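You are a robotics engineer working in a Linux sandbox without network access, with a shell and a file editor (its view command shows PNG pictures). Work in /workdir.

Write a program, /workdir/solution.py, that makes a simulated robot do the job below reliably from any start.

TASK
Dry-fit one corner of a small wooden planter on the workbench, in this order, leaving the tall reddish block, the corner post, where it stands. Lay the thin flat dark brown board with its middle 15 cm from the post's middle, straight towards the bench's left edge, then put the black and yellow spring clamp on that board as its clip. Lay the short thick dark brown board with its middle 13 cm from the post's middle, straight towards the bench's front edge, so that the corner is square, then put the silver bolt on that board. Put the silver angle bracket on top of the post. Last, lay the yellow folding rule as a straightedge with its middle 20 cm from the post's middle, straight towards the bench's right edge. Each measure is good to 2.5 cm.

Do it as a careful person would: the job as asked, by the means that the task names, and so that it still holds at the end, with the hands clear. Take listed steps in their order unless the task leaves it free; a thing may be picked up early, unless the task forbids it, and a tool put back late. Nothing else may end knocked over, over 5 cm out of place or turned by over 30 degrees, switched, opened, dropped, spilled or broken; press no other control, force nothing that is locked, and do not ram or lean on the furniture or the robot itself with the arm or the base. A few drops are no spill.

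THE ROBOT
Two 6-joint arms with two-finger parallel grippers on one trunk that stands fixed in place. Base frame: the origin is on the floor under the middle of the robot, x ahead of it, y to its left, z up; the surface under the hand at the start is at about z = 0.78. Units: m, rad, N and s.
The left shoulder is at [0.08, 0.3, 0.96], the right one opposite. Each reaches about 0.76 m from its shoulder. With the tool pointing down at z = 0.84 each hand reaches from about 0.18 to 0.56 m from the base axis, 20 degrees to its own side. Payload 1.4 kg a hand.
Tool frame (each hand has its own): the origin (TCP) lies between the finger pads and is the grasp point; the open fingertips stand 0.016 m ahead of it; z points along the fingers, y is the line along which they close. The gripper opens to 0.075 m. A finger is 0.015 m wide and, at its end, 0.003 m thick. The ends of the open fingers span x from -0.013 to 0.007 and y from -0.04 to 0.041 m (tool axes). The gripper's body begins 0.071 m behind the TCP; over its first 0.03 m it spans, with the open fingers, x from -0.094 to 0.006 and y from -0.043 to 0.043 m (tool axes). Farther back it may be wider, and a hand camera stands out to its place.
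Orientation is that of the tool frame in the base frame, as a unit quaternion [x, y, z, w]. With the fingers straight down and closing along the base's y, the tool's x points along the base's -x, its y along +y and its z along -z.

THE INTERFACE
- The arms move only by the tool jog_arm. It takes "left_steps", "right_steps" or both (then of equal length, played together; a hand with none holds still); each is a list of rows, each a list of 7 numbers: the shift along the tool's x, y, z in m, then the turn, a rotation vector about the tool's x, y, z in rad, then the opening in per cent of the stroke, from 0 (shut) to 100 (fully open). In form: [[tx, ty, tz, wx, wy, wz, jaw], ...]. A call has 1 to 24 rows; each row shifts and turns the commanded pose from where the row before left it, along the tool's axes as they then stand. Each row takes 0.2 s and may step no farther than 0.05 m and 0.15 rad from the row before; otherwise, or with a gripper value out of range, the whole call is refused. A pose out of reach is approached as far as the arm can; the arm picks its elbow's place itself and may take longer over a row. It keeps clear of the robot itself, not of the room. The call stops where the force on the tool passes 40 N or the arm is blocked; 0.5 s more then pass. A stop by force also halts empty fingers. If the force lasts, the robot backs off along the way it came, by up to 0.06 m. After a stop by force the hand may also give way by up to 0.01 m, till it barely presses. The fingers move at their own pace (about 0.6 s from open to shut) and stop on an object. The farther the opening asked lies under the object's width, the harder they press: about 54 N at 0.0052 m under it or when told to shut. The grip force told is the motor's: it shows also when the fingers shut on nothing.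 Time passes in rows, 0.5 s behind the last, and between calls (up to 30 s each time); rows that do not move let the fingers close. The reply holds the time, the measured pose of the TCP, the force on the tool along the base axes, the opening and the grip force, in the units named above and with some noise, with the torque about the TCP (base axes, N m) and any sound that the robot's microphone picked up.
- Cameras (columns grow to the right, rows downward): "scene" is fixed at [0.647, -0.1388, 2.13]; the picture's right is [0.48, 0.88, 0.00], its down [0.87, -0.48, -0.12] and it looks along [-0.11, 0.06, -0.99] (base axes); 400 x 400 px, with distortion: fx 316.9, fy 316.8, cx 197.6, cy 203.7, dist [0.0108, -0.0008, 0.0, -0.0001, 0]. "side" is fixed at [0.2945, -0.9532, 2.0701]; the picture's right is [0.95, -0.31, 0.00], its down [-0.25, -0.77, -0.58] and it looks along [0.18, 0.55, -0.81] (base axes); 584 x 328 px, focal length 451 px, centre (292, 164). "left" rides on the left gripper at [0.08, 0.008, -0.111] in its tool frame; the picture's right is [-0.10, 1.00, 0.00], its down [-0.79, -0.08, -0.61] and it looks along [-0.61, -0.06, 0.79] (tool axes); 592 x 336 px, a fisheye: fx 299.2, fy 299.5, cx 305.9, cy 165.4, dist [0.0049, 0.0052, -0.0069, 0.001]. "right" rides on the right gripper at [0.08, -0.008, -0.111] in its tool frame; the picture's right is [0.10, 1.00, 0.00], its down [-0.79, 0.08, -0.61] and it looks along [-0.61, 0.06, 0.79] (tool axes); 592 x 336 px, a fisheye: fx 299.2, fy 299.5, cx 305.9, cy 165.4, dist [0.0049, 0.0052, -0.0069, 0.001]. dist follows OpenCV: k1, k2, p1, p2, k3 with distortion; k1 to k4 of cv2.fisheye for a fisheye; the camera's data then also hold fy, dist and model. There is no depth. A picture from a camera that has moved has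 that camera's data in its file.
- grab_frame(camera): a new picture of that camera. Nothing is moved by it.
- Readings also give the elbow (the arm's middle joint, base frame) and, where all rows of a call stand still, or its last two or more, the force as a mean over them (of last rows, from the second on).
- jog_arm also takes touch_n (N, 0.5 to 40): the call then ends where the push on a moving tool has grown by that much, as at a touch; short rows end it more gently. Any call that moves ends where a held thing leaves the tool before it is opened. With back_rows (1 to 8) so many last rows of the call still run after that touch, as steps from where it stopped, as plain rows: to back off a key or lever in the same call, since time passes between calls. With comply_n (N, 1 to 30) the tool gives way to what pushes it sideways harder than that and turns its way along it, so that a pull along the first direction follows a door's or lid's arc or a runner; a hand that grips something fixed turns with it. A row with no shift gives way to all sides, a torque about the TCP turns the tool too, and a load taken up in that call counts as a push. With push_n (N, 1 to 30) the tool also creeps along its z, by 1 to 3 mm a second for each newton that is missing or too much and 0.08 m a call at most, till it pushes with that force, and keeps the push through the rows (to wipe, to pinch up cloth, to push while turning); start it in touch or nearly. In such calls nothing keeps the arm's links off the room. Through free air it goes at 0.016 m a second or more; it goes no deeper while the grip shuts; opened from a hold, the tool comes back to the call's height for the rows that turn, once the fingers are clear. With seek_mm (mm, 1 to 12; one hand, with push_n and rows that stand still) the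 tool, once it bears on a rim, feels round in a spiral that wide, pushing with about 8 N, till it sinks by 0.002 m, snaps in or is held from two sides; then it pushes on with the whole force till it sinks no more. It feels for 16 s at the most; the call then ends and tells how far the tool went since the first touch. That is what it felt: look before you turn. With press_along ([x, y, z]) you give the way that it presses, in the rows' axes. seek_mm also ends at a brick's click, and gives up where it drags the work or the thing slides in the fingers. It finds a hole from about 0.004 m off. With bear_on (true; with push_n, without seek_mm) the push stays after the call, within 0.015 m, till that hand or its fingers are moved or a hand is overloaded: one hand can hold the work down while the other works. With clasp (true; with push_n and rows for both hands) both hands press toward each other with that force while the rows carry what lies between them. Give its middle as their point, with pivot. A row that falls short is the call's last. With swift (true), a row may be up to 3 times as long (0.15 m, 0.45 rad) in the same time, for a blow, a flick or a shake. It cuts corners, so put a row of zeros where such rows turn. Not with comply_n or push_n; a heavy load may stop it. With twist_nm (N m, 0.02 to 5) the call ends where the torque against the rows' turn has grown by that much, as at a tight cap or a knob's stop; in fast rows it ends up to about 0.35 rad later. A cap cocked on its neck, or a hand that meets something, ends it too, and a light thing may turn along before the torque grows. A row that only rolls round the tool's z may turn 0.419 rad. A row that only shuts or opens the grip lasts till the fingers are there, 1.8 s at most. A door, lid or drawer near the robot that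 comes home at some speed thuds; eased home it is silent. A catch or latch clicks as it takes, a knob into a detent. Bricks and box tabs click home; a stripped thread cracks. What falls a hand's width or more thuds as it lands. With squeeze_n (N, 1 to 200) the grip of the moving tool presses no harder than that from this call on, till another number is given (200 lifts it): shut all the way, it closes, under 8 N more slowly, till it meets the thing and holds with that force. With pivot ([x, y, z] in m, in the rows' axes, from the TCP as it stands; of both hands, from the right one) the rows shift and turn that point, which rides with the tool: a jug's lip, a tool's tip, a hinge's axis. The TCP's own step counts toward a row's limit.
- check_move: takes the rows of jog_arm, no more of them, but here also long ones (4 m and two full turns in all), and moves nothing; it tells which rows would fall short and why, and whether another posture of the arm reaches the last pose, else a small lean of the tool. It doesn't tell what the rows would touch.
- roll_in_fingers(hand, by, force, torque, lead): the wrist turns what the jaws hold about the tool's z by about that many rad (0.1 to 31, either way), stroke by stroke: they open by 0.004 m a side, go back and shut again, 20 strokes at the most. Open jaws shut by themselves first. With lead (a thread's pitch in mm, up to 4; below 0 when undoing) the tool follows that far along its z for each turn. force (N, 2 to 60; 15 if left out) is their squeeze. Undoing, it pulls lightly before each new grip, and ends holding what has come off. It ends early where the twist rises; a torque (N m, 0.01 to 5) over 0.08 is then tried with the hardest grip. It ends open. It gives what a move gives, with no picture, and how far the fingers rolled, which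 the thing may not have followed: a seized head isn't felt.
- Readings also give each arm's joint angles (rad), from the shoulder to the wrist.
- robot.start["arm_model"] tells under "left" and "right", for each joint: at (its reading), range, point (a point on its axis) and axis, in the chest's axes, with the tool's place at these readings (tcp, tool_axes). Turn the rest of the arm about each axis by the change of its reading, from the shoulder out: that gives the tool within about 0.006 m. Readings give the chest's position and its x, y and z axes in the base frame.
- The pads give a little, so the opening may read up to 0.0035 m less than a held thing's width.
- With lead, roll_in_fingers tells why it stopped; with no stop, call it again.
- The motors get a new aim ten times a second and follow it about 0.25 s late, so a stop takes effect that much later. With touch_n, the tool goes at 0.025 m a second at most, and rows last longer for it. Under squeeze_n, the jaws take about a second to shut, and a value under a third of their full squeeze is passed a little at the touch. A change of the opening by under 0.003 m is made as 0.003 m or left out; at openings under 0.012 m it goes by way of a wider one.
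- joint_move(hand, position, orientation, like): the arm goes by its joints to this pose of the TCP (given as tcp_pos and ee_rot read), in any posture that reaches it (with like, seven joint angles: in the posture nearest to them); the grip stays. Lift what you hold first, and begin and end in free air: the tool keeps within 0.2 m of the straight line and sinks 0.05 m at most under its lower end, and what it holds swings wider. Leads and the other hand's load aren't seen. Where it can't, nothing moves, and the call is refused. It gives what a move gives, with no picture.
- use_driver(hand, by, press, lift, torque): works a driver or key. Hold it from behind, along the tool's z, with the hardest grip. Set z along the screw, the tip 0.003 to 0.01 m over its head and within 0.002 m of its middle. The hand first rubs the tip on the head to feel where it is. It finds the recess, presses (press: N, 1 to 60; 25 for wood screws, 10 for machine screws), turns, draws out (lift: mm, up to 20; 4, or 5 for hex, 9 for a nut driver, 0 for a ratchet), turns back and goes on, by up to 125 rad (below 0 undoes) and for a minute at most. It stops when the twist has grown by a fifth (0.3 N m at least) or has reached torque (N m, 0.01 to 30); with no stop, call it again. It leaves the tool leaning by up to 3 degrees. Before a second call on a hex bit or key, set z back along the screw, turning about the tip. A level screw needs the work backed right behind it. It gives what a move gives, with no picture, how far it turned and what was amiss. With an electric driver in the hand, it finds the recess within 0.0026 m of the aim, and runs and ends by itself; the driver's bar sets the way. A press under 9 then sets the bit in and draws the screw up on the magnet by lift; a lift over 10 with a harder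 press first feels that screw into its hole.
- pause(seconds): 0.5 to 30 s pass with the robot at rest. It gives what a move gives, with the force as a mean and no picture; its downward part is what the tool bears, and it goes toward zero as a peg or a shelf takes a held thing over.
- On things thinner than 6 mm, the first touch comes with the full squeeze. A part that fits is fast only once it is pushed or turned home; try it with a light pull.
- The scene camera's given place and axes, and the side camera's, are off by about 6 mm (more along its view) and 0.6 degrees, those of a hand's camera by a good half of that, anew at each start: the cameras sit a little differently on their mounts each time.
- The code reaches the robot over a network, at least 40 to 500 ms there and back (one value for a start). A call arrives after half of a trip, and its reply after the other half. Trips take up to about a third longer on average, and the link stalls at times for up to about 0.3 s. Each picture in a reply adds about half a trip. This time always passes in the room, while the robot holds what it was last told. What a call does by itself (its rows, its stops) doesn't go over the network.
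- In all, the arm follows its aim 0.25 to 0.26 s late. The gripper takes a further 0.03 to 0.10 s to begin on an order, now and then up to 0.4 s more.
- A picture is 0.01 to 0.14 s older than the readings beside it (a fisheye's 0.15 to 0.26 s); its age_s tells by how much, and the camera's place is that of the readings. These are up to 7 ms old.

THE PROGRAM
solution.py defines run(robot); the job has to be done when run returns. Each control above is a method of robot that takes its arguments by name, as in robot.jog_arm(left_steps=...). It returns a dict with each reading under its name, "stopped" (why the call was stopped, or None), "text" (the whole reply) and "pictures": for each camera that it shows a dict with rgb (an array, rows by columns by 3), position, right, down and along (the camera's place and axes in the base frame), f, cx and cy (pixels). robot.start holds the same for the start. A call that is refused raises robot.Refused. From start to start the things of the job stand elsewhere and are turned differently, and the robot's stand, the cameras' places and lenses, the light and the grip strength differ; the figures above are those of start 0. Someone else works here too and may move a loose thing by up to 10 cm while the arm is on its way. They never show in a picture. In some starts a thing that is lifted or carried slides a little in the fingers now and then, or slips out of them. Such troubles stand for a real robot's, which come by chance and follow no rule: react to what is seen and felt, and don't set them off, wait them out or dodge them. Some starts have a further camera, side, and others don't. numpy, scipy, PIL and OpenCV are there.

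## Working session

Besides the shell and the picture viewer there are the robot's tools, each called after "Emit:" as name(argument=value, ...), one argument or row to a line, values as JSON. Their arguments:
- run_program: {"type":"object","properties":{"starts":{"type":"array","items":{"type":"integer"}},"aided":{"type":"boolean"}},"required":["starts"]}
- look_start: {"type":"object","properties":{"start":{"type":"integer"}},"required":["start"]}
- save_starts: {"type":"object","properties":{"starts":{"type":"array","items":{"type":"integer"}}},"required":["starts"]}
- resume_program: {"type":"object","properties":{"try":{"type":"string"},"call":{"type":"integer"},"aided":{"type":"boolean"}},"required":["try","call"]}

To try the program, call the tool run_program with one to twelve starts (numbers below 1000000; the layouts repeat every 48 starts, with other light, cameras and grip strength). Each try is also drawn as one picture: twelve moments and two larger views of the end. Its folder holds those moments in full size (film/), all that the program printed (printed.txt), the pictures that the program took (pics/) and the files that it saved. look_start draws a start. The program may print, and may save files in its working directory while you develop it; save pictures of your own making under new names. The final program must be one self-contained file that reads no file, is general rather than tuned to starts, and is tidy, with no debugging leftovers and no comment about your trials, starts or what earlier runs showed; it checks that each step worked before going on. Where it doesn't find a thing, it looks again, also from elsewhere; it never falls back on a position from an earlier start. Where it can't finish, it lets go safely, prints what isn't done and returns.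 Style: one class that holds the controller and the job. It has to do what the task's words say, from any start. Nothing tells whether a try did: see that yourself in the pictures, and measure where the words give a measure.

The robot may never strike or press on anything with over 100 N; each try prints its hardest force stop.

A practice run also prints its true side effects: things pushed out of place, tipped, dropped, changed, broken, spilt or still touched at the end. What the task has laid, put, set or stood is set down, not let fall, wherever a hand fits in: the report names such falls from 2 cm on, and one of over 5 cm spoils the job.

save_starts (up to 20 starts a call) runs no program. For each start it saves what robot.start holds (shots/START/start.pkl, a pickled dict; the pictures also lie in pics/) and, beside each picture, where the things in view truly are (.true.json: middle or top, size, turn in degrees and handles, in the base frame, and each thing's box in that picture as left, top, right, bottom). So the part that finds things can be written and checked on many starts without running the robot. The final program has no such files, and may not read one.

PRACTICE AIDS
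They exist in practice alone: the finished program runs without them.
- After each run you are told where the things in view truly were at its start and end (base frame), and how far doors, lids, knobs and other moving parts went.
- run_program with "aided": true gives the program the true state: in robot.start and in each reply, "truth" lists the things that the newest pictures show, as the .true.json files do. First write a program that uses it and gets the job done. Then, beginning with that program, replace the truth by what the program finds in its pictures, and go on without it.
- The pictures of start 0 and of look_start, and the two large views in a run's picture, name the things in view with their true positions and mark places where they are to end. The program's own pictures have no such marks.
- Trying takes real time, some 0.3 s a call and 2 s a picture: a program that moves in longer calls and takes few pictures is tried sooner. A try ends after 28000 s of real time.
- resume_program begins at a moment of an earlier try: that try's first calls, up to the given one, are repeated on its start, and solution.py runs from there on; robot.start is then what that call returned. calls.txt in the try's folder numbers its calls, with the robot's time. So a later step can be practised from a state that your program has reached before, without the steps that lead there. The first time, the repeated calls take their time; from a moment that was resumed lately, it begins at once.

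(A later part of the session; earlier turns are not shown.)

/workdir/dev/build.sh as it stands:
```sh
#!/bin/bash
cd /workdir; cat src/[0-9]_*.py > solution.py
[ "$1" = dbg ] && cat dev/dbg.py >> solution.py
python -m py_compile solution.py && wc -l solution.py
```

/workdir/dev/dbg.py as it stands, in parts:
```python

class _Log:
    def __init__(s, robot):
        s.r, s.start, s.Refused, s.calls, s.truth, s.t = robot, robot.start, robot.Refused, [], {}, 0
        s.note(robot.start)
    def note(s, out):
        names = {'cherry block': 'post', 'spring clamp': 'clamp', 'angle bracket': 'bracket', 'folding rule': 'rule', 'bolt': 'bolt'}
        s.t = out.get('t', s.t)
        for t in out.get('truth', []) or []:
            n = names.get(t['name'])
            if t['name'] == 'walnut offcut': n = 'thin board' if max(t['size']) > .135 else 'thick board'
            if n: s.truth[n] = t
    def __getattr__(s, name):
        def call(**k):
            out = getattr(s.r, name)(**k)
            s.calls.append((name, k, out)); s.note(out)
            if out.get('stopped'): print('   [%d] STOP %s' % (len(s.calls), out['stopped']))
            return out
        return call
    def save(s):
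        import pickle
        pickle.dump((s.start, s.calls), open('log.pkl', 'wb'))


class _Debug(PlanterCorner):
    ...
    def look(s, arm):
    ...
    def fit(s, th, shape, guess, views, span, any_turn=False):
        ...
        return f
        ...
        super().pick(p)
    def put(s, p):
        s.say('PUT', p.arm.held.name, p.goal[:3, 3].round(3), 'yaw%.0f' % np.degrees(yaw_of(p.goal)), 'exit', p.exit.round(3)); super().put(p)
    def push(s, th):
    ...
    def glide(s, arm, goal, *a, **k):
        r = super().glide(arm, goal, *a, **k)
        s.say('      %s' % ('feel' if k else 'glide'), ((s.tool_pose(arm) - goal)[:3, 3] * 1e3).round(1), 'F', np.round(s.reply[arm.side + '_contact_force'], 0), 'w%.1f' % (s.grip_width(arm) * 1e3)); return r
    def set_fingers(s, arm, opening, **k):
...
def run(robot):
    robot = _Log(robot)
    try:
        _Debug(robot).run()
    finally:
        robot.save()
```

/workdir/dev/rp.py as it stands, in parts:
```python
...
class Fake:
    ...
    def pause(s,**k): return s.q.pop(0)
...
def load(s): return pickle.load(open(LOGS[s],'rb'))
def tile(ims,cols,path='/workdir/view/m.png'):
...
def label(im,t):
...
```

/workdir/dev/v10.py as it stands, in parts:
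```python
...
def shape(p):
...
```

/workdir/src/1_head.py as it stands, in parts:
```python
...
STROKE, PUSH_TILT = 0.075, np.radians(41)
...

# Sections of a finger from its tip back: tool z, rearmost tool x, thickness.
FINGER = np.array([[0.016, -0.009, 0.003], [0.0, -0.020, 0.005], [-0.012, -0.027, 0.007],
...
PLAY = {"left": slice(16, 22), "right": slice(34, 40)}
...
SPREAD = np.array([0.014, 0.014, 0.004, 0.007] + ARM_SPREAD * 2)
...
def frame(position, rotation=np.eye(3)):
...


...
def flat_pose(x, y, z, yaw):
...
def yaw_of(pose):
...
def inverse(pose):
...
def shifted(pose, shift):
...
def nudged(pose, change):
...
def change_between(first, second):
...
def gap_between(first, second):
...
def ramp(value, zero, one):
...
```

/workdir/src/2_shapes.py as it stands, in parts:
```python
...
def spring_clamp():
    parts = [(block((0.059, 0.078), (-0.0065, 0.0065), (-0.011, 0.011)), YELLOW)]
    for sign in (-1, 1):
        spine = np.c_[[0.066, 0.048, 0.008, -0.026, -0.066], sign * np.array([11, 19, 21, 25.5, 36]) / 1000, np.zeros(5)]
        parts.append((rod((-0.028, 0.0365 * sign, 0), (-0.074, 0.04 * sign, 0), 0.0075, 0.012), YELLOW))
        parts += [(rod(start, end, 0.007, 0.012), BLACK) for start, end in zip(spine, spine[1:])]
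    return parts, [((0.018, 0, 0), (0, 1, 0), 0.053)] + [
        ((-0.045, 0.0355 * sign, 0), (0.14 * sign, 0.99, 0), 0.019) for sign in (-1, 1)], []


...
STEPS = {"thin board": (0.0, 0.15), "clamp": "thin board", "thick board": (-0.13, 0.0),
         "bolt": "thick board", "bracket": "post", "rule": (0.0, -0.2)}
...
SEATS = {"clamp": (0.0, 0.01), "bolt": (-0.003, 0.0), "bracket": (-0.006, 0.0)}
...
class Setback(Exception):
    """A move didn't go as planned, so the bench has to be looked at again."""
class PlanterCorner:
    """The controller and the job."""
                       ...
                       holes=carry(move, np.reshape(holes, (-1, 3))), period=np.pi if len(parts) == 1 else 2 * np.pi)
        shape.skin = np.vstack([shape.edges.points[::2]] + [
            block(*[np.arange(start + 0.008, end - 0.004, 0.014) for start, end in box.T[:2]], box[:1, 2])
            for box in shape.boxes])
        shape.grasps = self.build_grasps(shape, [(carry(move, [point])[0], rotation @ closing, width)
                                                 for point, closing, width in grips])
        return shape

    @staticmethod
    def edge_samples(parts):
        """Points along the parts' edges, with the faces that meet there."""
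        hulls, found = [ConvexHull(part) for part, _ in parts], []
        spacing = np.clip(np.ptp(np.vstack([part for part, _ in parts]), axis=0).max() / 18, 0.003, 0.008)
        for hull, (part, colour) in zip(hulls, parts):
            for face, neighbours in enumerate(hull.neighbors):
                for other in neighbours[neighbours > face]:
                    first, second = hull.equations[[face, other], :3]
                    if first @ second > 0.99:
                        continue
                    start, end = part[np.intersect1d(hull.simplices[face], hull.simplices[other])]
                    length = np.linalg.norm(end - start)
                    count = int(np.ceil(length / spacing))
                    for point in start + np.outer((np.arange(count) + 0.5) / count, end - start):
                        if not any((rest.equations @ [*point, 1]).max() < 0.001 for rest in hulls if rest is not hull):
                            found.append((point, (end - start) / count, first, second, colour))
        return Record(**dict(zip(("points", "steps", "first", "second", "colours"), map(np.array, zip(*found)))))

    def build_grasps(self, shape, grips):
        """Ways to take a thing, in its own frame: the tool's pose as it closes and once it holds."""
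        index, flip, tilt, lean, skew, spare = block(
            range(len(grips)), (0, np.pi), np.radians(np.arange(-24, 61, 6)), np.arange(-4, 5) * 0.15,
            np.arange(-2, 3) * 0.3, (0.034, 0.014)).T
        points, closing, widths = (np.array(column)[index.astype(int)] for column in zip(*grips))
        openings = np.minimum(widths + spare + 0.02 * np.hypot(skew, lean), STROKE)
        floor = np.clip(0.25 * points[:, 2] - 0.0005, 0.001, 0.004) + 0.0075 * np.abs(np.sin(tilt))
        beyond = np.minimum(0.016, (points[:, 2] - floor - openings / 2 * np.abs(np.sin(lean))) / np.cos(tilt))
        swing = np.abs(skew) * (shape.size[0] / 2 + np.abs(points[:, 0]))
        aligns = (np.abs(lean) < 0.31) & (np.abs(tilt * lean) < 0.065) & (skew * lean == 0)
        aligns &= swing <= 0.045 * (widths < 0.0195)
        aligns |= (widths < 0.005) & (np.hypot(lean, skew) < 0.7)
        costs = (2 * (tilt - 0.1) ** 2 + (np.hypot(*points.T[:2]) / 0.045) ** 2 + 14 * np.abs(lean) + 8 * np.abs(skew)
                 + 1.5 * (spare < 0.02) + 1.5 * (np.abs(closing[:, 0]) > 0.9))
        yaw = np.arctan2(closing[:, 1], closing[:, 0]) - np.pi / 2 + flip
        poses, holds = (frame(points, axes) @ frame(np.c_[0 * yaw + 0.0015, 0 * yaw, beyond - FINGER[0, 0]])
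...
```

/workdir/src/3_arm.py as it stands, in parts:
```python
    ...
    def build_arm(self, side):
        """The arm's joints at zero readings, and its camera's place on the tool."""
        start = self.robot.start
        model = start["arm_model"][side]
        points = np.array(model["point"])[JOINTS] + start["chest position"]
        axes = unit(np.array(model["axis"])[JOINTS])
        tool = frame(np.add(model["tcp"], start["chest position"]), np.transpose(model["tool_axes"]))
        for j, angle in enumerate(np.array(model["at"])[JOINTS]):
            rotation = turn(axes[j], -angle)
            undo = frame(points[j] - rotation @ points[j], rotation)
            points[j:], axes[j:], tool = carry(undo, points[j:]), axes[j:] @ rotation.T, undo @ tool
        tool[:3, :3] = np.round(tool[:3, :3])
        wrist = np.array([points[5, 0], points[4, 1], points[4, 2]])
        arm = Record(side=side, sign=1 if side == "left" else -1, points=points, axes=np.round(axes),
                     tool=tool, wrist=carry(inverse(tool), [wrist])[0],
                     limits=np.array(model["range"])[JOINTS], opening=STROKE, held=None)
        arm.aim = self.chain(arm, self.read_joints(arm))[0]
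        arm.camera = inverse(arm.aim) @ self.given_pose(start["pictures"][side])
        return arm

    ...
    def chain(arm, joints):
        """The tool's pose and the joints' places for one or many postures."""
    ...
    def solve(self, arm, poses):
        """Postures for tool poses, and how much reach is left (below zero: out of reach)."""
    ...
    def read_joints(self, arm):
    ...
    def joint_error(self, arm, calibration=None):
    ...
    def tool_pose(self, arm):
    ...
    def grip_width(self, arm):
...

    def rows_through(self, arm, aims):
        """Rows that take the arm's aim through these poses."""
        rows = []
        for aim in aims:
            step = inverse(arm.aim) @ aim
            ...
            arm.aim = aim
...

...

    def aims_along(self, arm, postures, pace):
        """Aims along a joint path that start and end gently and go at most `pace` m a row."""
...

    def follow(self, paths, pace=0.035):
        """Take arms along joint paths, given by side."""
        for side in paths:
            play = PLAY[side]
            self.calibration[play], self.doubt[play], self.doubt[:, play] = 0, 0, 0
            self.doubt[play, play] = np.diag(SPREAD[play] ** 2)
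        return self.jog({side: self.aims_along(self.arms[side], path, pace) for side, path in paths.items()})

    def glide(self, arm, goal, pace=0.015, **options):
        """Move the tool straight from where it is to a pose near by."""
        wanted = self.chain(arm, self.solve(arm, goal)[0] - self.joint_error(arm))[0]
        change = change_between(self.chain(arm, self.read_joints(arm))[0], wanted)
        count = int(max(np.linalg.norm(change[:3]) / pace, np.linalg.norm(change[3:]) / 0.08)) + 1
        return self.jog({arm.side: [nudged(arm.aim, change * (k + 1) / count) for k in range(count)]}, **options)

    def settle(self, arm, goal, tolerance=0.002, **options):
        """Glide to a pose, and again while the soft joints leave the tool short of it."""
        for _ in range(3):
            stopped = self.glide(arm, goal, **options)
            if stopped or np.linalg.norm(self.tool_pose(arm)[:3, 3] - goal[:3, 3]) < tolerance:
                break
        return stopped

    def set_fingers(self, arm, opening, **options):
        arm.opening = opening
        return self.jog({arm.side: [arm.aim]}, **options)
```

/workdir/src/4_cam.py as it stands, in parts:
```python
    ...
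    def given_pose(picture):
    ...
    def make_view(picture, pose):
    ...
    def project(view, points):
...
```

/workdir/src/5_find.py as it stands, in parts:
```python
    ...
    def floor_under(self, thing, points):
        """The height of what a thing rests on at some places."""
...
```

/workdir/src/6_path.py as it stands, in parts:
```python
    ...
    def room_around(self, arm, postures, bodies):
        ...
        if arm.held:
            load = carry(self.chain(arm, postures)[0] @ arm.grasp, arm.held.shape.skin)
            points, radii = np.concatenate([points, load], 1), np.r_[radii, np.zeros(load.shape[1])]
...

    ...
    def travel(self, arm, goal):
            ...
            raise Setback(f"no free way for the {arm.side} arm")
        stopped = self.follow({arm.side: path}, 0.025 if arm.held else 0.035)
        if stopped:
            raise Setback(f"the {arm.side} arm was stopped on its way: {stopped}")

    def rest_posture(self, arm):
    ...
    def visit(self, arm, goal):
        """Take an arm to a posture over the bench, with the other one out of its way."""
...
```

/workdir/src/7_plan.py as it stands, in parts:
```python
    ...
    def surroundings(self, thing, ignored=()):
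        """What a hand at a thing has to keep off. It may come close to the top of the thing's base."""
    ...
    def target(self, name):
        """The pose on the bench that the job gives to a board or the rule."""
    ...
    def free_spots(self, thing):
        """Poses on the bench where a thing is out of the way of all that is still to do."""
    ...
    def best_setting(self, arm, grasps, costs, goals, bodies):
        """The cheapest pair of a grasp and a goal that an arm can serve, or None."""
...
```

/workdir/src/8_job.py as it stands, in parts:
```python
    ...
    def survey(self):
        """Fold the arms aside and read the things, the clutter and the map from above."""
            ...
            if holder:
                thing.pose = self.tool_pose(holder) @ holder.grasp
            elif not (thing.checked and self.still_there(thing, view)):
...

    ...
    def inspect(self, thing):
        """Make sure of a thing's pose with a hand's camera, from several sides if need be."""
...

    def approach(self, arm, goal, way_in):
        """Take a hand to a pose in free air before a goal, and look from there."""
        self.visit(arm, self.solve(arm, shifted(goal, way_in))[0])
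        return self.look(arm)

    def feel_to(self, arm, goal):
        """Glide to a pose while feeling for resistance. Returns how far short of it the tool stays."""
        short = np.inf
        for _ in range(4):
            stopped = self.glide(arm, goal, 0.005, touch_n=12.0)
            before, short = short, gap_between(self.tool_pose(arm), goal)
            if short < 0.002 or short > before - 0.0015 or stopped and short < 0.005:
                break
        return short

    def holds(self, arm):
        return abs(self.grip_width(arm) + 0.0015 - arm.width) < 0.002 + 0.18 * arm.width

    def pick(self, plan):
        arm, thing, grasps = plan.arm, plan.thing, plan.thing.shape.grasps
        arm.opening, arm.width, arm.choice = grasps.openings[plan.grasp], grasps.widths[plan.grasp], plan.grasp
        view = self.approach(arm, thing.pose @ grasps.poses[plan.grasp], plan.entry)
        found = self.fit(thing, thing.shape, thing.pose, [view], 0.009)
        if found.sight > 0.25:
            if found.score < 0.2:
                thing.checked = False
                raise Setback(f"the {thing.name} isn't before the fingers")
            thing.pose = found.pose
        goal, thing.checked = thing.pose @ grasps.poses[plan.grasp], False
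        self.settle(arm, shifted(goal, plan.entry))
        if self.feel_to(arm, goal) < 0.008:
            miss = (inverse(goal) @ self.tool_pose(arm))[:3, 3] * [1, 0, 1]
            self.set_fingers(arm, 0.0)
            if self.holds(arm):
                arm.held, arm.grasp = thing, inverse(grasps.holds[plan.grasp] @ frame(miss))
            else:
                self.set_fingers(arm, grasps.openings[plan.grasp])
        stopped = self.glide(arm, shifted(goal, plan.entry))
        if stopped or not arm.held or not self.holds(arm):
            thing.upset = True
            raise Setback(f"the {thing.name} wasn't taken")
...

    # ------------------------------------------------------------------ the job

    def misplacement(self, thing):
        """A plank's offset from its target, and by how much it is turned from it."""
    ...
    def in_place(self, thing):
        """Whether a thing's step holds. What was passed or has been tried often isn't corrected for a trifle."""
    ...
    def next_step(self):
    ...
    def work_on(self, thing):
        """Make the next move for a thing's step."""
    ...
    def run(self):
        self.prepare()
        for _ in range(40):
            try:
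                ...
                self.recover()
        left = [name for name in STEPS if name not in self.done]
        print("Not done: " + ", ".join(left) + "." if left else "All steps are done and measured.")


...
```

```bash
cd /workdir; python - <<'E'
p='src/1_head.py'; s=open(p).read()
s=s.replace('''# Sections of a finger''','''# How far each joint trails its aim through friction.
SLACK = np.array([0.004, 0.012, 0.012, 0.007, 0.005, 0.005])

# Sections of a finger''')
open(p,'w').write(s)

p='src/2_shapes.py'; s=open(p).read()
s=s.replace("(0, 1, 0), 0.053)]","(0, 1, 0), 0.057)]")
open(p,'w').write(s)

p='src/3_arm.py'; s=open(p).read()
s=s.replace("opening=STROKE, held=None)","opening=STROKE, held=None, grip=None, way_out=None)")
s=s[:s.index("    def rows_through")]+'''    @staticmethod
    def rows_through(arm, aims):
        """Rows that take the arm's aim through these poses, none of them too long."""
        rows = []
        for aim in aims:
            start, change = arm.aim, change_between(arm.aim, aim)
            count = int(max(np.linalg.norm(change[:3]) / 0.048, np.linalg.norm(change[3:]) / 0.146)) + 1
            for share in np.arange(1, count + 1) / count:
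                step = inverse(arm.aim) @ nudged(start, share * change)
                rows.append(np.r_[step[:3, 3], Rotation.from_matrix(step[:3, :3]).as_rotvec(),
                                  min(100 * arm.opening / STROKE, 100)].tolist())
                arm.aim = nudged(start, share * change)
        return rows

    def jog(self, aims):
        """Play a list of aims for each side given."""
        rows = {side + "_steps": self.rows_through(self.arms[side], path) for side, path in aims.items()}
        count = max(map(len, rows.values()))
        for steps in rows.values():
            steps += [[0.0] * 6 + steps[-1][6:]] * (count - len(steps))
        for first in range(0, count, 24):
            self.reply = self.robot.jog_arm(**{key: steps[first:first + 24] for key, steps in rows.items()})
            if self.reply["stopped"]:
                for arm in map(self.arms.get, aims):
                    arm.aim = self.chain(arm, self.read_joints(arm))[0]
                raise Setback(self.reply["stopped"])

'''+s[s.index("    def aims_along"):s.index("    def follow")]+'''    def follow(self, paths, pace=0.035):
        """Take arms along joint paths through free air, given by side."""
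        for side in paths:
            play = PLAY[side]
            self.calibration[play], self.doubt[play], self.doubt[:, play] = 0, 0, 0
            self.doubt[play, play] = np.diag(SPREAD[play] ** 2)
        self.jog({side: self.aims_along(self.arms[side], path, pace) for side, path in paths.items()})
        for arm in map(self.arms.get, paths):
            lag = self.solve(arm, arm.aim)[0] - self.read_joints(arm)
            if (np.abs(lag) > 2 * SLACK + 0.015).any():
                arm.aim = self.chain(arm, self.read_joints(arm) + np.clip(lag, -SLACK, SLACK))[0]

    def glide(self, arm, goal, pace=0.015):
        """Move the tool straight to a pose near by, aiming ahead of each joint by its slack."""
        start, read = self.tool_pose(arm), self.read_joints(arm)
        change = change_between(start, goal)
        count = int(max(np.linalg.norm(change[:3]) / pace, np.linalg.norm(change[3:]) / 0.08)) + 1
        postures = self.solve(arm, np.array([nudged(start, change * (k + 1) / count) for k in range(count)]))[0]
        postures -= self.joint_error(arm)
        lag, way = self.solve(arm, arm.aim)[0] - read, np.sign(postures[-1] - read)
        moving = ramp(np.abs(postures[-1] - read), 0.0, SLACK / 2)
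        lead = moving * way * np.maximum(way * lag, SLACK) + (1 - moving) * np.clip(lag, -SLACK, SLACK)
        self.jog({arm.side: self.chain(arm, postures + lead)[0]})
        return gap_between(self.tool_pose(arm), goal)

    def settle(self, arm, goal, pace=0.015):
        """Glide to a pose and mend a small miss. Returns how far from it the tool stays."""
        before, gap = np.inf, self.glide(arm, goal, pace)
        while 0.002 < gap < min(before - 0.001, 0.013):
            before, gap = gap, self.glide(arm, goal, pace)
        return gap

    def set_fingers(self, arm, opening):
        arm.opening = opening
        self.jog({arm.side: [arm.aim]})

'''
open(p,'w').write(s)

p='src/6_path.py'; s=open(p).read()
s=s.replace('''        stopped = self.follow({arm.side: path}, 0.025 if arm.held else 0.035)
        if stopped:
            raise Setback(f"the {arm.side} arm was stopped on its way: {stopped}")
''','''        self.follow({arm.side: path}, 0.025 if arm.held else 0.035)
''')
s=s.replace("@ arm.grasp,","@ arm.grip.load,")
open(p,'w').write(s)
p='src/4_cam.py'; s=open(p).read()
s=s.replace("@ arm.grasp","@ arm.grip.load")
open(p,'w').write(s)

p='src/8_job.py'; s=open(p).read()
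s=s.replace("@ holder.grasp","@ holder.grip.load")
s=s[:s.index("    def approach")]+'''    def approach(self, arm, goal, way_in):
        """Take a hand to a pose in free air before a goal, and look from there."""
        self.visit(arm, self.solve(arm, shifted(goal, way_in))[0])
        return self.look(arm)

    def enter(self, arm, goal, way_in):
        """Go gently from free air to a goal. Returns how far short of it the tool is held up."""
        arm.way_out = shifted(goal, way_in)
        self.settle(arm, arm.way_out)
        return self.settle(arm, goal, 0.006)

    def withdraw(self, arm):
        goal, arm.way_out = arm.way_out, None
        if goal is not None and self.glide(arm, goal, 0.01) > 0.007:
            self.glide(arm, goal, 0.01)

    def holds(self, arm):
        return abs(self.grip_width(arm) + 0.001 - arm.grip.width) < 0.002 + 0.18 * arm.grip.width

    def pick(self, plan):
        arm, thing, grasps = plan.arm, plan.thing, plan.thing.shape.grasps
        arm.grip = Record(choice=plan.grasp, width=grasps.widths[plan.grasp], opening=grasps.openings[plan.grasp])
        arm.opening = arm.grip.opening
        view = self.approach(arm, thing.pose @ grasps.poses[plan.grasp], plan.entry)
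        found, thing.checked = self.fit(thing, thing.shape, thing.pose, [view], 0.009), False
        if found.sight > 0.25:
            if found.score < 0.2:
                raise Setback(f"the {thing.name} isn't before the fingers")
            thing.pose = found.pose
        goal, upset, thing.upset = thing.pose @ grasps.poses[plan.grasp], thing.upset, True
        if self.enter(arm, goal, plan.entry) > 0.008:
            raise Setback(f"the fingers don't get round the {thing.name}")
        miss = (inverse(goal) @ self.tool_pose(arm))[:3, 3] * [1, 0, 1]
        self.set_fingers(arm, 0.0)
        if not self.holds(arm):
            raise Setback(f"the fingers missed the {thing.name}")
        arm.held, arm.grip.load, thing.upset = thing, inverse(grasps.holds[plan.grasp] @ frame(miss)), upset
        self.withdraw(arm)

    def put(self, plan, leeway=0.014):
        arm, thing = plan.arm, plan.arm.held
        goal = shifted(plan.goal @ inverse(arm.grip.load), [0, 0, -0.002])
        self.approach(arm, goal, plan.exit)
        if not self.holds(arm):
            raise Setback(f"the {thing.name} has slipped out of the fingers")
        if self.enter(arm, goal, plan.exit + [0, 0, 0.002]) > leeway:
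            raise Setback(f"something is in the way of the {thing.name}")
        pose, arm.held = self.tool_pose(arm) @ arm.grip.load, None
        thing.pose = flat_pose(*pose[:2, 3], self.floor_under(thing, pose[:3, 3]), yaw_of(pose))
        self.set_fingers(arm, arm.grip.opening)
        self.withdraw(arm)
        if thing.name in SEATS:
            self.inspect(thing)

    def push(self, thing):
        """Push a plank that lies square before its target out to it with both fingertips. False if it can't be."""
        lane = self.lane(thing, self.bodies(thing.name))
        (back, aside), askew = self.misplacement(thing)
        index = round(-back / 0.01)
        if not 0 < index < len(lane.poses) or np.isinf(lane.pushing[index]) or abs(aside) > 0.011 or askew > 0.2:
            return False
        arm, rise = lane.arm, np.array([0, 0, 0.05])
        start, end = shifted(lane.tools[[index + 2, 0]], [0, aside, 0])
        arm.opening = STROKE
        self.approach(arm, start, rise)
        if self.enter(arm, start, rise) > 0.008:
            raise Setback(f"the fingers don't get behind the {thing.name}")
        for share in np.linspace(1, 0, index // 3 + 2)[1:]:
            goal = shifted(end, share * (start - end)[:3, 3])
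            arm.way_out = shifted(goal, rise - [0.03, 0, 0])
            if (self.glide if share else self.settle)(arm, goal, 0.008) > 0.012:
                raise Setback(f"the {thing.name} doesn't slide")
        self.glide(arm, shifted(end, [-0.012, 0, 0.004]))
        self.withdraw(arm)
        thing.pose = self.target(thing.name)
        return True

    def recover(self):
        """After a setback, note what has slipped, open empty fingers and take the hands into free air."""
        self.reply = self.robot.pause(seconds=1.0)
        for arm in self.arms.values():
            if arm.held and not self.holds(arm):
                arm.held.pose, arm.held.upset, arm.held = None, True, None
                if arm.way_out is None:
                    arm.way_out = shifted(self.tool_pose(arm), [-0.01, 0, 0.03])
            if not arm.held and not arm.opening:
                self.set_fingers(arm, arm.grip.opening)
            self.withdraw(arm)

    def set_down(self, arm):
        """Put what a hand still holds where it belongs, or else on a free spot."""
        thing, grasps = arm.held, arm.held.shape.grasps
        bodies, costs = self.surroundings(thing), np.where(np.arange(len(grasps.costs)) == arm.grip.choice, 0, np.inf)
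        choices = [self.goals(thing, bodies)] if thing.name == self.next_step() and thing.moves < 4 else []
        for goals in choices + [self.free_spots(thing)]:
            plan = self.best_setting(arm, grasps, costs, goals, bodies)
            if plan:
                return self.put(plan, np.inf)
        raise Setback(f"there is no place for the {thing.name}")

'''+s[s.index("    # ------------------------------------------------------------------ the job"):]
old=s[s.index("        for _ in range(40):"):s.index("        left = [name")]
new='''        troubled = False
        for _ in range(40):
            try:
                if troubled:
                    self.recover()
                troubled = False
                self.survey()
                self.done = {name for name in STEPS if self.in_place(self.things[name])}
                name = self.next_step()
                if name is None or self.things[name].moves > 10:
                    break
                self.work_on(self.things[name])
            except Setback as setback:
                print(f"Setback: {setback}")
                troubled = True
'''
s=s.replace(old,new)
open(p,'w').write(s)
p='dev/dbg.py'; s=open(p).read()
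s=s.replace("def put(s, p):","def put(s, p, *a):").replace("super().put(p)","super().put(p, *a)")
s=s.replace("('feel' if k else 'glide')","('feel ' if a and a[0] < .009 else 'glide')")
s=s.replace("""        robot.save()
""","""        robot.save()
        print('.' * 3000)
""")
open(p,'w').write(s)
E
dev/build.sh dbg
```

```text
1529 solution.py
```

Emit:
run_program(
  starts=[0,8],
  aided=true,
)

```text
start 0: the program ran to its end; ended at 462 s after 178 calls; force stops 0; side effects: none; picture: runs/009_start0/film.png
truly, at the start (base frame, m): walnut offcut middle [0.35, 0.152, 0.79], turned -90.0 degrees; workbench top top [0.66, 0.11, 0.78], turned -90.0 degrees; spring clamp middle [0.471, 0.199, 0.792], turned -90.0 degrees; walnut offcut middle [0.368, -0.168, 0.8], turned 0.0 degrees; bolt middle [0.54, -0.382, 0.789], turned 147.0 degrees; angle bracket middle [0.62, -0.084, 0.81], turned -123.0 degrees; cherry block middle [0.643, 0.021, 0.845], turned -90.0 degrees; folding rule middle [0.464, -0.403, 0.797], turned -90.0 degrees; wood screw middle [0.656, 0.303, 0.809], turned -48.0 degrees; peg holder middle [0.65, 0.371, 0.826], turned -85.0 degrees; left bench drawer middle [0.525, 0.372, 0.645], slid to 0.0 (shut 0.0, open 0.36); wood screw middle [0.644, 0.439, 0.809], turned -85.0 degrees; right bench drawer middle [0.525, -0.153, 0.645], slid to 0.0 (shut 0.0, open 0.36); pencil middle [0.751, -0.43, 0.784], turned -90.0 degrees; wood screw middle [0.679, 0.587, 0.809], turned -47.0 degrees
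truly, at the end (base frame, m): walnut offcut middle [0.643, 0.172, 0.79], turned -90.0 degrees; workbench top top [0.66, 0.11, 0.78], turned -90.0 degrees; spring clamp middle [0.648, 0.182, 0.812], turned 1.0 degrees; walnut offcut middle [0.51, 0.02, 0.8], turned 1.0 degrees; bolt middle [0.502, 0.019, 0.829], turned -170.0 degrees; angle bracket middle [0.619, -0.084, 0.81], turned -122.0 degrees; cherry block middle [0.657, 0.025, 0.845], turned -93.0 degrees; folding rule middle [0.464, -0.403, 0.797], turned -90.0 degrees
truly, parts that move: left bench drawer slides from 0 (shut) to 360 (open) mm: 0 at the start, 0 to 0 on the way, 0 at the end; right bench drawer slides from 0 (shut) to 360 (open) mm: 0 at the start, 0 to 0 on the way, 0 at the end; clamp screw turns from 0 (shut) to 360 (open) degrees: -0 at the start, -0 to -0 on the way, -0 at the end; clamp pad slides from -18 (shut) to 120 (open) mm: -0 at the start, -0 to -0 on the way, -0 at the end
......................................................................................................................................................................................................................................................................................................................................................................................................................................................................................................................................................................................................................................................................................................................................................................................................................................................................................................................................................................................................................................................................................................................................................................................................................................................................................................................................................................................................................................................................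.............................................................................................................................................................................................................................................................................................................................................................................................................................................................................................................................................................................................................................................................................................................................................................................................................................................................................................................................................................................................................................................................................................................................

start 8: the program ran to its end; ended at 578 s after 293 calls; force stops 0; side effects: none; picture: runs/009_start8/film.png
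truly, at the start (base frame, m): walnut offcut middle [0.43, 0.155, 0.79], turned -90.0 degrees; workbench top top [0.71, 0.11, 0.78], turned -90.0 degrees; spring clamp middle [0.57, 0.013, 0.792], turned -48.0 degrees; walnut offcut middle [0.499, -0.149, 0.8], turned 0.0 degrees; bolt middle [0.59, -0.245, 0.789], turned -48.0 degrees; angle bracket middle [0.743, -0.242, 0.81], turned -43.0 degrees; cherry block middle [0.709, 0.006, 0.845], turned -90.0 degrees; folding rule middle [0.431, -0.373, 0.797], turned -90.0 degrees; left bench drawer middle [0.575, 0.372, 0.645], slid to 0.0 (shut 0.0, open 0.36); wood screw middle [0.706, 0.274, 0.809], turned -48.0 degrees; peg holder middle [0.7, 0.342, 0.826], turned -85.0 degrees; wood screw middle [0.694, 0.41, 0.809], turned -85.0 degrees; right bench drawer middle [0.575, -0.153, 0.645], slid to 0.0 (shut 0.0, open 0.36); wood screw middle [0.729, 0.558, 0.809], turned -47.0 degrees; pencil middle [0.801, -0.43, 0.784], turned -90.0 degrees
truly, at the end (base frame, m): walnut offcut middle [0.71, 0.152, 0.79], turned -92.0 degrees; workbench top top [0.71, 0.11, 0.78], turned -90.0 degrees; spring clamp middle [0.712, 0.173, 0.812], turned 7.0 degrees; walnut offcut middle [0.499, -0.149, 0.8], turned 0.0 degrees; bolt middle [0.59, -0.245, 0.789], turned -48.0 degrees; angle bracket middle [0.743, -0.242, 0.81], turned -43.0 degrees; cherry block middle [0.709, 0.006, 0.845], turned -90.0 degrees; folding rule middle [0.431, -0.373, 0.797], turned -90.0 degrees
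truly, parts that move: left bench drawer slides from 0 (shut) to 360 (open) mm: 0 at the start, 0 to 0 on the way, 0 at the end; right bench drawer slides from 0 (shut) to 360 (open) mm: 0 at the start, 0 to 0 on the way, 0 at the end
....................................................................................................................................................................................................................................................................................................................................................................................................................................................................................................................................................................................................................................................................................................................................................................................................................................................................................................................................................................................................................................................................................................................................................................................................................................................................................................................................................................................................................................................................................................................................................................................................................................................................................................................................................................................................................................................................................................................................................................................................................................................................................................................................................................................................................................................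...............................................................................................................................................................................................................................................................................................................................................
```

```bash
cd /workdir; python - <<'E'
p='dev/dbg.py'; s=open(p).read()
s=s.replace("""        print('.' * 3000)
""","""        _out.close()
""")
s=s.replace("""

class _Log:""","""

_out, _print = open('log.txt', 'w'), print


def print(*a):
    _print(*a, file=_out)
    if str(a[0]).startswith(('Setback', 'Not done', 'All steps')): _print(*[str(x)[:90] for x in a])


class _Log:""",1)
open(p,'w').write(s)
E
grep -v '^\.\.\.' runs/009_start0/printed.txt | cut -c1-180 | sed -n '14,400p'
```

```text
[28 74s] sweep  post*(-7 13 0d) thin (-3 2 -0d) thick(-5 -1 -1d) rule(-6 -2 0d) clamp*(-2 2 -0d) brack*(-1 -1 1d) bolt*(-3 -7 1d) S [-13.  10.  -4.  13.]
[31 109s] survey post*(5 3 0d) thin (1 -1 -0d) thick(0 1 -0d) rule(-2 2 0d) clamp*(-0 -1 0d) brack*(-1 0 2d) bolt*(0 -2 1d)
[31 109s] PICK thin board left w60 open75 tilt36 slant0 cost10.8 at [0.355 0.162 0.798] entry [0.    0.    0.035]
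[34 120s]    look left reg [ 0.7  1.9 -0.3] h101
[34 120s]    fit thin board 0.36/0.64 was (1 -1 -0d) now (-2 -1 -0d)
[35 122s]       glide [-2.4  0.8 -2.3] F [2. 1. 2.] w75.0
[36 123s]       glide [ 1.9 -0.7 -0.4] F [ 0.  1. -1.] w75.0
[37 124s]       glide [-0.4  1.2 -0.1] F [ 3. -2. -2.] w75.0
[38 126s]       feel  [-3.5  0.4 -2.5] F [-0.  1.  2.] w75.0
[39 127s]       feel  [ 0.9  0.5 -0.6] F [ 3. -0. -1.] w75.0
[40 129s]       fingers 0 -> 59.4 N 54.2 F [-0. -1.  0.]
[41 131s]       glide [-2.2  0.5 -1.9] F [ 0.  0. -3.] w59.4
[41 131s] PUT thin board [0.578 0.174 0.78 ] yaw90 exit [0.    0.    0.035]
[44 136s]    look left reg [ 0.4 -1.6 -0.8] h96
[45 138s]       glide [ 0.1  0.  -1.6] F [ 4. -1. -0.] w59.4
[46 140s]       feel  [-2.3  0.7  2.5] F [4. 0. 4.] w59.4
[47 141s]       feel  [ 0.3 -0.7  1.7] F [0. 0. 1.] w59.4
[48 143s]       fingers 75 -> 75.0 N 0.1 F [ 0. -0. -0.]
[49 144s]       glide [-0.6  1.  -2.7] F [ 6. -1. -1.] w75.0
[52 150s] survey post*(5 3 0d) thin (1 -0 0d) thick(-0 1 -0d) rule(-2 2 0d) clamp*(-0 -1 0d) brack*(-1 0 2d) bolt*(0 -2 1d)
[55 160s]    look left reg [-0.4 -0.9 -0.6] h102
[56 162s]       glide [-0.  -0.2 -0.2] F [-5.  2.  0.] w75.0
[57 164s]       feel  [-2.4  2.5 -2.2] F [-1.  0.  3.] w75.0
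[58 165s]       feel  [ 1.5 -2.2  1.2] F [ 0.  1. -0.] w75.0
[59 166s]       feel  [ 0.4  1.2 -0.5] F [ 0. -0.  2.] w75.0
[60 168s]       feel  [-2.2  0.1 -1.8] F [-7.  2.  1.] w75.0
[61 170s]       feel  [-3.6  0.5 -2.6] F [-10.   2.   2.] w75.0
[62 172s]       feel  [-3.4  0.1 -2.2] F [-6.  1.  0.] w75.0
[63 173s]       feel  [-0.3 -0.1 -0.3] F [-5.  0.  0.] w75.0
[64 174s]       glide [-1.2  1.1 -5.5] F [ 8. -1. -3.] w75.0
[65 176s]       glide [-0.9  0.2  1.7] F [ 5. -2. -2.] w75.0
[65 176s] PUSHED thin board
[68 181s] survey post*(5 3 0d) thin (2 -2 1d) thick(-0 1 -0d) rule(-2 2 0d) clamp*(-0 -1 0d) brack*(-1 0 2d) bolt*(0 -2 1d)
[68 181s] PICK clamp left w57 open75 tilt42 slant0 cost3.5 at [0.453 0.195 0.798] entry [0.    0.    0.043]
[71 191s]    look left reg [ 0.9 -0.1 -0.1] h94
[71 191s]    fit clamp 0.36/0.67 was (-0 -1 0d) now (-1 -3 0d)
[72 193s]       glide [ 0.2  0.3 -0.6] F [-4. -0.  0.] w75.0
[73 195s]       feel  [-1.5 -0.1 -2. ] F [0. 1. 1.] w75.0
[74 196s]       feel  [-1.  -0.1 -0. ] F [-4. -1. -0.] w75.0
[75 198s]       fingers 0 -> 57.3 N 54.3 F [-2. -0.  0.]
[76 200s]       glide [-1.   1.4 -2.9] F [ 4. -1. -4.] w57.3
[76 200s] PUT clamp [0.65  0.163 0.8  ] yaw1 exit [0.    0.    0.043]
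[79 205s]    look left UNREGISTERED [0. 0. 0.] h109
[80 207s]       glide [ 1.1 -0.4 -0.2] F [-13.   5.  -2.] w57.3
[81 209s]       feel  [ 0.3 -0.5  3.5] F [-5.  3.  3.] w57.3
[82 210s]       feel  [2.  1.2 3.5] F [-7.  2.  2.] w57.3
[83 213s]       fingers 75 -> 75.0 N 0.0 F [ 1. -0.  0.]
[84 214s]       glide [-0.8  0.4 -3.6] F [-3.  2. -2.] w75.0
[87 218s]    look left reg [-2.6  3.3  2.5] h228
[87 218s]    adopt clamp 0.56/1.00 (1 5 -1d)
[90 225s] survey post*(5 3 0d) thin (4 -1 3d) thick(-0 1 -0d) rule(-2 2 0d) clamp*(1 5 -1d) brack*(-1 0 2d) bolt*(0 -2 1d)
[90 225s] PICK thick board right w50 open75 tilt30 slant0 cost1.7 at [ 0.36  -0.165  0.801] entry [0.    0.    0.051]
[93 234s]    look right reg [ 0.5 -0.2  0.7] h126
[93 234s]    fit thick board 0.73/0.74 was (-0 1 -0d) now (0 -1 -0d)
[94 237s]       glide [-1.5 -1.4 -1.4] F [-0.  0.  3.] w75.0
[95 238s]       glide [-0.2  0.  -0.5] F [1. 2. 0.] w75.0
[96 241s]       feel  [-3.4 -2.4 -3.1] F [-1.  0.  3.] w75.0
[97 242s]       feel  [-0.3 -0.2 -0.3] F [-3. -1. -0.] w75.0
[98 244s]       fingers 0 -> 49.5 N 54.7 F [0. 0. 0.]
[99 246s]       glide [-3.9 -1.5 -1.7] F [ 0.  1. -4.] w49.5
[99 246s] PUT thick board [0.518 0.024 0.78 ] yaw180 exit [0.    0.    0.051]
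[102 250s]    look right reg [ 0.9 -2.6 -2.7] h119
[103 252s]       glide [-0.5 -0.5 -1.3] F [-6. -6. -2.] w49.5
[104 255s]       feel  [-2.4 -1.9  2.4] F [4. 3. 4.] w49.5
[105 256s]       feel  [-0.8 -3.5  1.8] F [4. 5. 6.] w49.5
[106 257s]       fingers 75 -> 74.4 N 0.1 F [ 1.  0. -0.]
[107 260s]       glide [ 0.1 -0.7 -2.6] F [-1. -2. -2.] w74.4
[110 265s] survey post*(5 3 0d) thin (4 -0 3d) thick(-1 0 -0d) rule(-2 2 0d) clamp*(1 5 -1d) brack*(-1 0 2d) bolt*(0 -2 1d)
[110 265s] PICK bolt right w10 open44 tilt30 slant0 cost2.6 at [ 0.54  -0.379  0.798] entry [0.    0.    0.035]
[113 274s]    look right reg [-0.7  0.2 -1.1] h107
[113 274s]    fit bolt 0.47/1.00 was (0 -2 1d) now (2 -1 2d)
[114 276s]       glide [0.1 1.  0.4] F [-6. -0.  1.] w43.5
[115 278s]       feel  [-2.  -0.2 -0.9] F [ 0. -0.  2.] w43.5
[116 279s]       feel  [ 1.6 -0.2  1. ] F [ 1.  0. -0.] w43.5
[117 280s]       fingers 0 -> 8.4 N 54.8 F [-1.  0.  2.]
[118 282s]       glide [-0.7 -0.5 -2. ] F [ 1. -1. -3.] w8.4
[118 282s] PUT bolt [0.511 0.022 0.82 ] yaw-169 exit [0.    0.    0.035]
[121 288s]    look right reg [ 1.6 -1.2 -2.3] h144
[122 290s]       glide [-0.5  0.2  0.1] F [-6. -6. -1.] w8.4
[123 292s]       feel  [-1.3 -1.1  0.7] F [3. 1. 3.] w8.4
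[124 294s]       fingers 44 -> 44.4 N 0.2 F [0. 0. 0.]
[125 296s]       glide [-0.2  0.6 -1.8] F [-0. -0. -2.] w44.4
[128 299s]    look right reg [ 0.   0.3 -1. ] h183
[128 299s]    adopt bolt 0.65/1.00 (-1 1 1d)
[131 306s] survey post*(5 3 0d) thin (2 -1 1d) thick(-1 1 -0d) rule(-2 2 0d) clamp*(1 5 -1d) brack*(-1 0 2d) bolt*(-1 1 1d)
[131 306s] PICK bracket right w40 open54 tilt48 slant0 cost14.4 at [ 0.634 -0.064  0.798] entry [-0.029 -0.047  0.072]
[134 316s]    look right reg [ 1.3 -2.  -1.3] h105
[134 316s]    fit bracket 1.12/0.88 was (-1 0 2d) now (-0 3 1d)
[135 318s]       glide [0.9 1.2 3. ] F [-2. -1.  1.] w54.3
[136 319s]       glide [-0.6  0.1 -1.4] F [2. 0. 0.] w54.3
[137 323s]       feel  [ 3.9 -0.4  9.8] F [-8. -4.  2.] w54.3
[138 325s]       feel  [7.6 1.8 8.5] F [ 3. -1.  4.] w54.3
Setback: the fingers don't get round the bracket
[140 329s]       glide [-6.5 -1.2 -7.6] F [ 6.  1. -1.] w54.3
[141 330s]       glide [1.7 0.7 1.7] F [-6. -2. -1.] w54.3
[144 336s] survey post*(-1 -3 -1d) thin (21 205 7d) thick(5 7 -0d) rule(4 8 0d) clamp*(7 11 -1d) brack(4 8 -2d) bolt*(5 7 1d)
[144 336s] PICK clamp left w19 open53 tilt36 slant0 cost8.0 at [0.598 0.131 0.819] entry [-0.02  -0.003  0.038]
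[147 349s]    look left reg [-1.6 -1.6 -0.4] h125
[147 349s]    fit clamp 0.46/0.89 was (7 11 -1d) now (8 7 0d)
[148 351s]       glide [-1.3  1.2 -0.7] F [-7.  4. -0.] w53.1
[149 353s]       feel  [10.1 -2.3 19.2] F [-8.  3.  4.] w52.8
Setback: the fingers don't get round the clamp
[151 357s]       glide [-2.2  1.7 -3.6] F [ 8. -3. -1.] w53.1
[154 362s] survey post(5 7 1d) thin (16 194 5d) thick(-2 -3 0d) rule(-3 -2 0d) clamp(-4 2 -0d z-21) brack(-3 -2 -2d) bolt*(-1 -3 1d)
Setback: no way was found to move the thin board
[157 374s] survey post(6 6 1d) thin (14 195 7d) thick(-2 -3 0d) rule(-3 -1 0d) clamp(-5 2 -0d z-21) brack(-3 -2 -2d) bolt*(-2 -2 1d)
Setback: no way was found to move the thin board
[160 387s] survey post(6 6 1d) thin (16 194 5d) thick(-2 -3 0d) rule(-3 -1 0d) clamp(-5 2 -0d z-21) brack(-3 -1 -2d) bolt*(-2 -2 1d)
Setback: no way was found to move the thin board
[163 399s] survey post(5 7 1d) thin (15 194 8d) thick(-2 -3 -0d) rule(-3 -2 0d) clamp(-4 2 -0d z-21) brack(-3 -2 -2d) bolt*(-1 -3 1d)
Setback: no way was found to move the thin board
[166 412s] survey post(5 6 1d) thin (15 195 5d) thick(-2 -3 0d) rule(-3 -1 0d) clamp(-4 2 -0d z-21) brack(-2 -2 -2d) bolt*(-1 -2 1d)
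Setback: no way was found to move the thin board
[169 424s] survey post(6 6 1d) thin (14 194 8d) thick(-2 -3 -0d) rule(-3 -1 0d) clamp(-5 2 0d z-21) brack(-3 -2 -2d) bolt*(-2 -2 1d)
Setback: no way was found to move the thin board
[172 436s] survey post(6 7 1d) thin (14 195 8d) thick(-2 -3 0d) rule(-3 -2 0d) clamp(-5 2 0d z-21) brack(-2 -2 -2d) bolt*(-2 -3 1d)
Setback: no way was found to move the thin board
[175 448s] survey post(6 7 1d) thin (14 194 7d) thick(-2 -3 0d) rule(-3 -2 0d) clamp(-4 1 0d z-21) brack(-3 -2 -2d) bolt*(-1 -3 1d)
Setback: no way was found to move the thin board
[178 461s] survey post(6 7 1d) thin (14 194 8d) thick(-2 -3 0d) rule(-3 -2 0d) clamp(-4 1 0d z-21) brack(-3 -2 -2d) bolt*(-1 -3 1d)
Not done: thin board, clamp, thick board, bracket, rule.
```

```bash
cd /workdir; grep -v '^\.\.\.' runs/009_start8/printed.txt | grep -v -E '  (glide|feel)' | cut -c1-180 | sed -n '14,75p'
```

```text
[25 87s] survey post*(13 17 1d) thin (-1 -3 1d) thick(2 -1 1d) rule(4 -1 0d) clamp*(1 -3 1d) brack*(2 2 0d) bolt*(3 -1 3d)
[25 87s] PICK clamp left w57 open75 tilt36 slant0 cost5.4 at [0.573 0.007 0.799] entry [0.    0.    0.043]
[29 99s]    look left reg [-2.9 -3.  -4.4] h108
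[29 99s]    fit clamp 0.57/0.63 was (1 -3 1d) now (1 -6 0d)
[33 106s]       fingers 0 -> 57.0 N 50.9 F [ 3. -2.  4.]
[35 109s] PUT clamp [0.51 0.36 0.78] yaw0 exit [0.    0.    0.043]
[38 114s]    look left reg [-1.2 -3.4 -1.3] h99
[42 120s]       fingers 75 -> 75.0 N 0.1 F [-1.  0.  1.]
[46 126s]    look left reg [2.5 2.2 0.7] h196
[46 126s]    adopt clamp 0.61/0.89 (-4 0 0d)
[49 131s] survey post*(13 17 1d) thin (-1 -3 1d) thick(2 -1 1d) rule(4 -2 -0d) clamp*(-4 0 0d) brack*(2 2 0d) bolt*(3 -1 3d)
[49 131s] PICK thin board left w60 open75 tilt12 slant0 cost7.7 at [0.442 0.172 0.799] entry [0.    0.    0.035]
[52 140s]    look left reg [-0.5  3.8  0.2] h151
[52 140s]    fit thin board 0.38/0.72 was (-1 -3 1d) now (-3 -1 1d)
[55 145s]       fingers 0 -> 59.5 N 50.8 F [ 2. -1.  2.]
[56 146s] PUT thin board [0.532 0.173 0.78 ] yaw90 exit [0.    0.    0.035]
[59 150s]    look left reg [-0.3 -1.1  0.9] h145
[62 154s]       fingers 75 -> 74.5 N 0.0 F [ 3. -0.  2.]
[66 161s] survey post*(13 17 1d) thin (-1 -3 2d) thick(2 -2 1d) rule(4 -1 0d) clamp*(-4 0 0d) brack*(2 2 0d) bolt*(3 -1 3d)
[69 170s]    look left reg [-1.2  0.4 -1.9] h103
[83 191s] PUSHED thin board
[86 196s] survey post*(13 17 1d) thin (1 0 2d) thick(2 -1 1d) rule(4 -1 0d) clamp*(-4 0 0d) brack*(2 2 0d) bolt*(3 -1 3d)
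[86 196s] PICK clamp left w19 open53 tilt42 slant0 cost4.0 at [0.459 0.399 0.798] entry [0.    0.    0.043]
[89 203s]    look left reg [ 1.4  0.7 -0. ] h94
[89 203s]    fit clamp 0.50/0.97 was (-4 0 0d) now (-4 -2 -1d)
[94 210s]       fingers 0 -> 14.1 N 50.9 F [0. 1. 0.]
[95 212s] PUT clamp [0.723 0.157 0.8  ] yaw1 exit [0.    0.    0.043]
[98 221s]    look left reg [-1.5 -2.8 -1.1] h109
[102 227s]       fingers 53 -> 53.2 N 0.0 F [-4.  1.  1.]
[106 232s]    look left reg [-0.7  0.1 -2.3] h177
[106 232s]    adopt clamp 0.54/0.87 (-0 1 -0d)
[109 238s] survey post*(13 17 1d) thin (-1 28 3d) thick(2 -1 1d) rule(4 -1 0d) clamp*(-0 1 -0d) brack*(2 2 0d) bolt*(3 -1 3d)
[109 238s] PICK clamp left w19 open53 tilt42 slant0 cost7.5 at [0.671 0.196 0.818] entry [0.    0.    0.043]
[112 247s]    look left reg [-0.3 -2.1 -0.9] h116
[112 247s]    fit clamp 0.48/0.98 was (-0 1 -0d) now (-2 2 0d)
[118 256s]       fingers 0 -> 14.1 N 51.2 F [-5.  1.  1.]
[120 258s] PUT clamp [0.51 0.36 0.78] yaw0 exit [0.    0.    0.043]
[123 267s]    look left reg [ 0.7 -0.4 -0.8] h80
[127 274s]       fingers 53 -> 52.5 N 0.1 F [-8. -3. 10.]
[131 279s]    look left reg [ 2.7  1.1 -0.2] h195
[131 279s]    adopt clamp 0.57/0.79 (-4 -0 0d)
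[134 284s] survey post*(13 17 1d) thin (1 -2 2d) thick(2 -1 1d) rule(4 -1 0d) clamp*(-4 -0 0d) brack*(2 2 0d) bolt*(3 -1 3d)
[134 284s] PICK clamp left w19 open53 tilt42 slant0 cost3.9 at [0.459 0.401 0.798] entry [0.    0.    0.043]
[137 291s]    look left reg [-0.7 -0.6  0.4] h94
[137 291s]    fit clamp 0.49/0.96 was (-4 -0 0d) now (-4 -2 -0d)
[141 297s]       fingers 0 -> 14.3 N 51.3 F [-1.  0.  1.]
[143 300s] PUT clamp [0.723 0.156 0.8  ] yaw1 exit [0.    0.    0.043]
[146 308s]    look left reg [-0.7 -3.4 -2.3] h106
[150 315s]       fingers 53 -> 53.2 N 0.1 F [ 0.  0. -0.]
[154 319s]    look left reg [-1.   0.3  0.6] h179
[154 319s]    adopt clamp 0.54/0.88 (-1 1 0d)
[157 326s] survey post*(13 17 1d) thin (-1 26 3d) thick(2 -1 1d) rule(4 -1 0d) clamp*(-1 1 0d) brack*(2 2 0d) bolt*(3 -1 3d)
[157 326s] PICK clamp left w19 open53 tilt42 slant0 cost7.2 at [0.664 0.197 0.818] entry [0.    0.    0.043]
[160 335s]    look left reg [-0.7 -2.4 -2.9] h115
[160 335s]    fit clamp 0.45/0.98 was (-1 1 0d) now (-1 2 1d)
[165 342s]       fingers 0 -> 13.9 N 50.7 F [-1.  0.  0.]
[167 345s] PUT clamp [0.51 0.36 0.78] yaw0 exit [0.    0.    0.043]
[170 353s]    look left reg [ 0.  -1.2 -0.7] h88
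[174 360s]       fingers 53 -> 52.9 N 0.0 F [-1.  0. -0.]
[178 365s]    look left reg [2.4 1.2 0.9] h196
[178 365s]    adopt clamp 0.58/0.82 (-5 -0 0d)
[181 370s] survey post*(13 17 1d) thin (0 2 3d) thick(2 -1 1d) rule(4 -1 0d) clamp*(-5 -0 0d) brack*(2 2 0d) bolt*(3 -1 3d)
```

```bash
cd /workdir/dev; cat > sc.py <<'E'
# usage: sc.py run call... : crops of the logged pictures (1-based call numbers)
from rp import *
st,calls=pickle.load(open(f'/workdir/runs/{sys.argv[1]}/log.pkl','rb')); ims=[]
for c in sys.argv[2:]:
    r=calls[int(c)-1][2]; (cam,p),=r['pictures'].items(); im=p['rgb']
    if cam=='scene':
        v=PlanterCorner.make_view(p,PlanterCorner.given_pose(p)); o=np.int32(PlanterCorner.project(v,np.array([.55,.05,.78])))
        im=cv2.resize(im[max(o[1]-75,0):o[1]+75,max(o[0]-125,0):o[0]+125],None,fx=3,fy=3,interpolation=cv2.INTER_CUBIC)
    ims.append(label(im,c))
tile(ims,2)
E
python sc.py 009_start8 109 106; cp ../view/m.png /tmp/a.png; python sc.py 009_start0 144 134; python -c "
import cv2,numpy as np
a,b=cv2.imread('/tmp/a.png'),cv2.imread('/workdir/view/m.png'); cv2.imwrite('/workdir/view/m.png',np.vstack([a,b]))"
```

```text
(no output)
```

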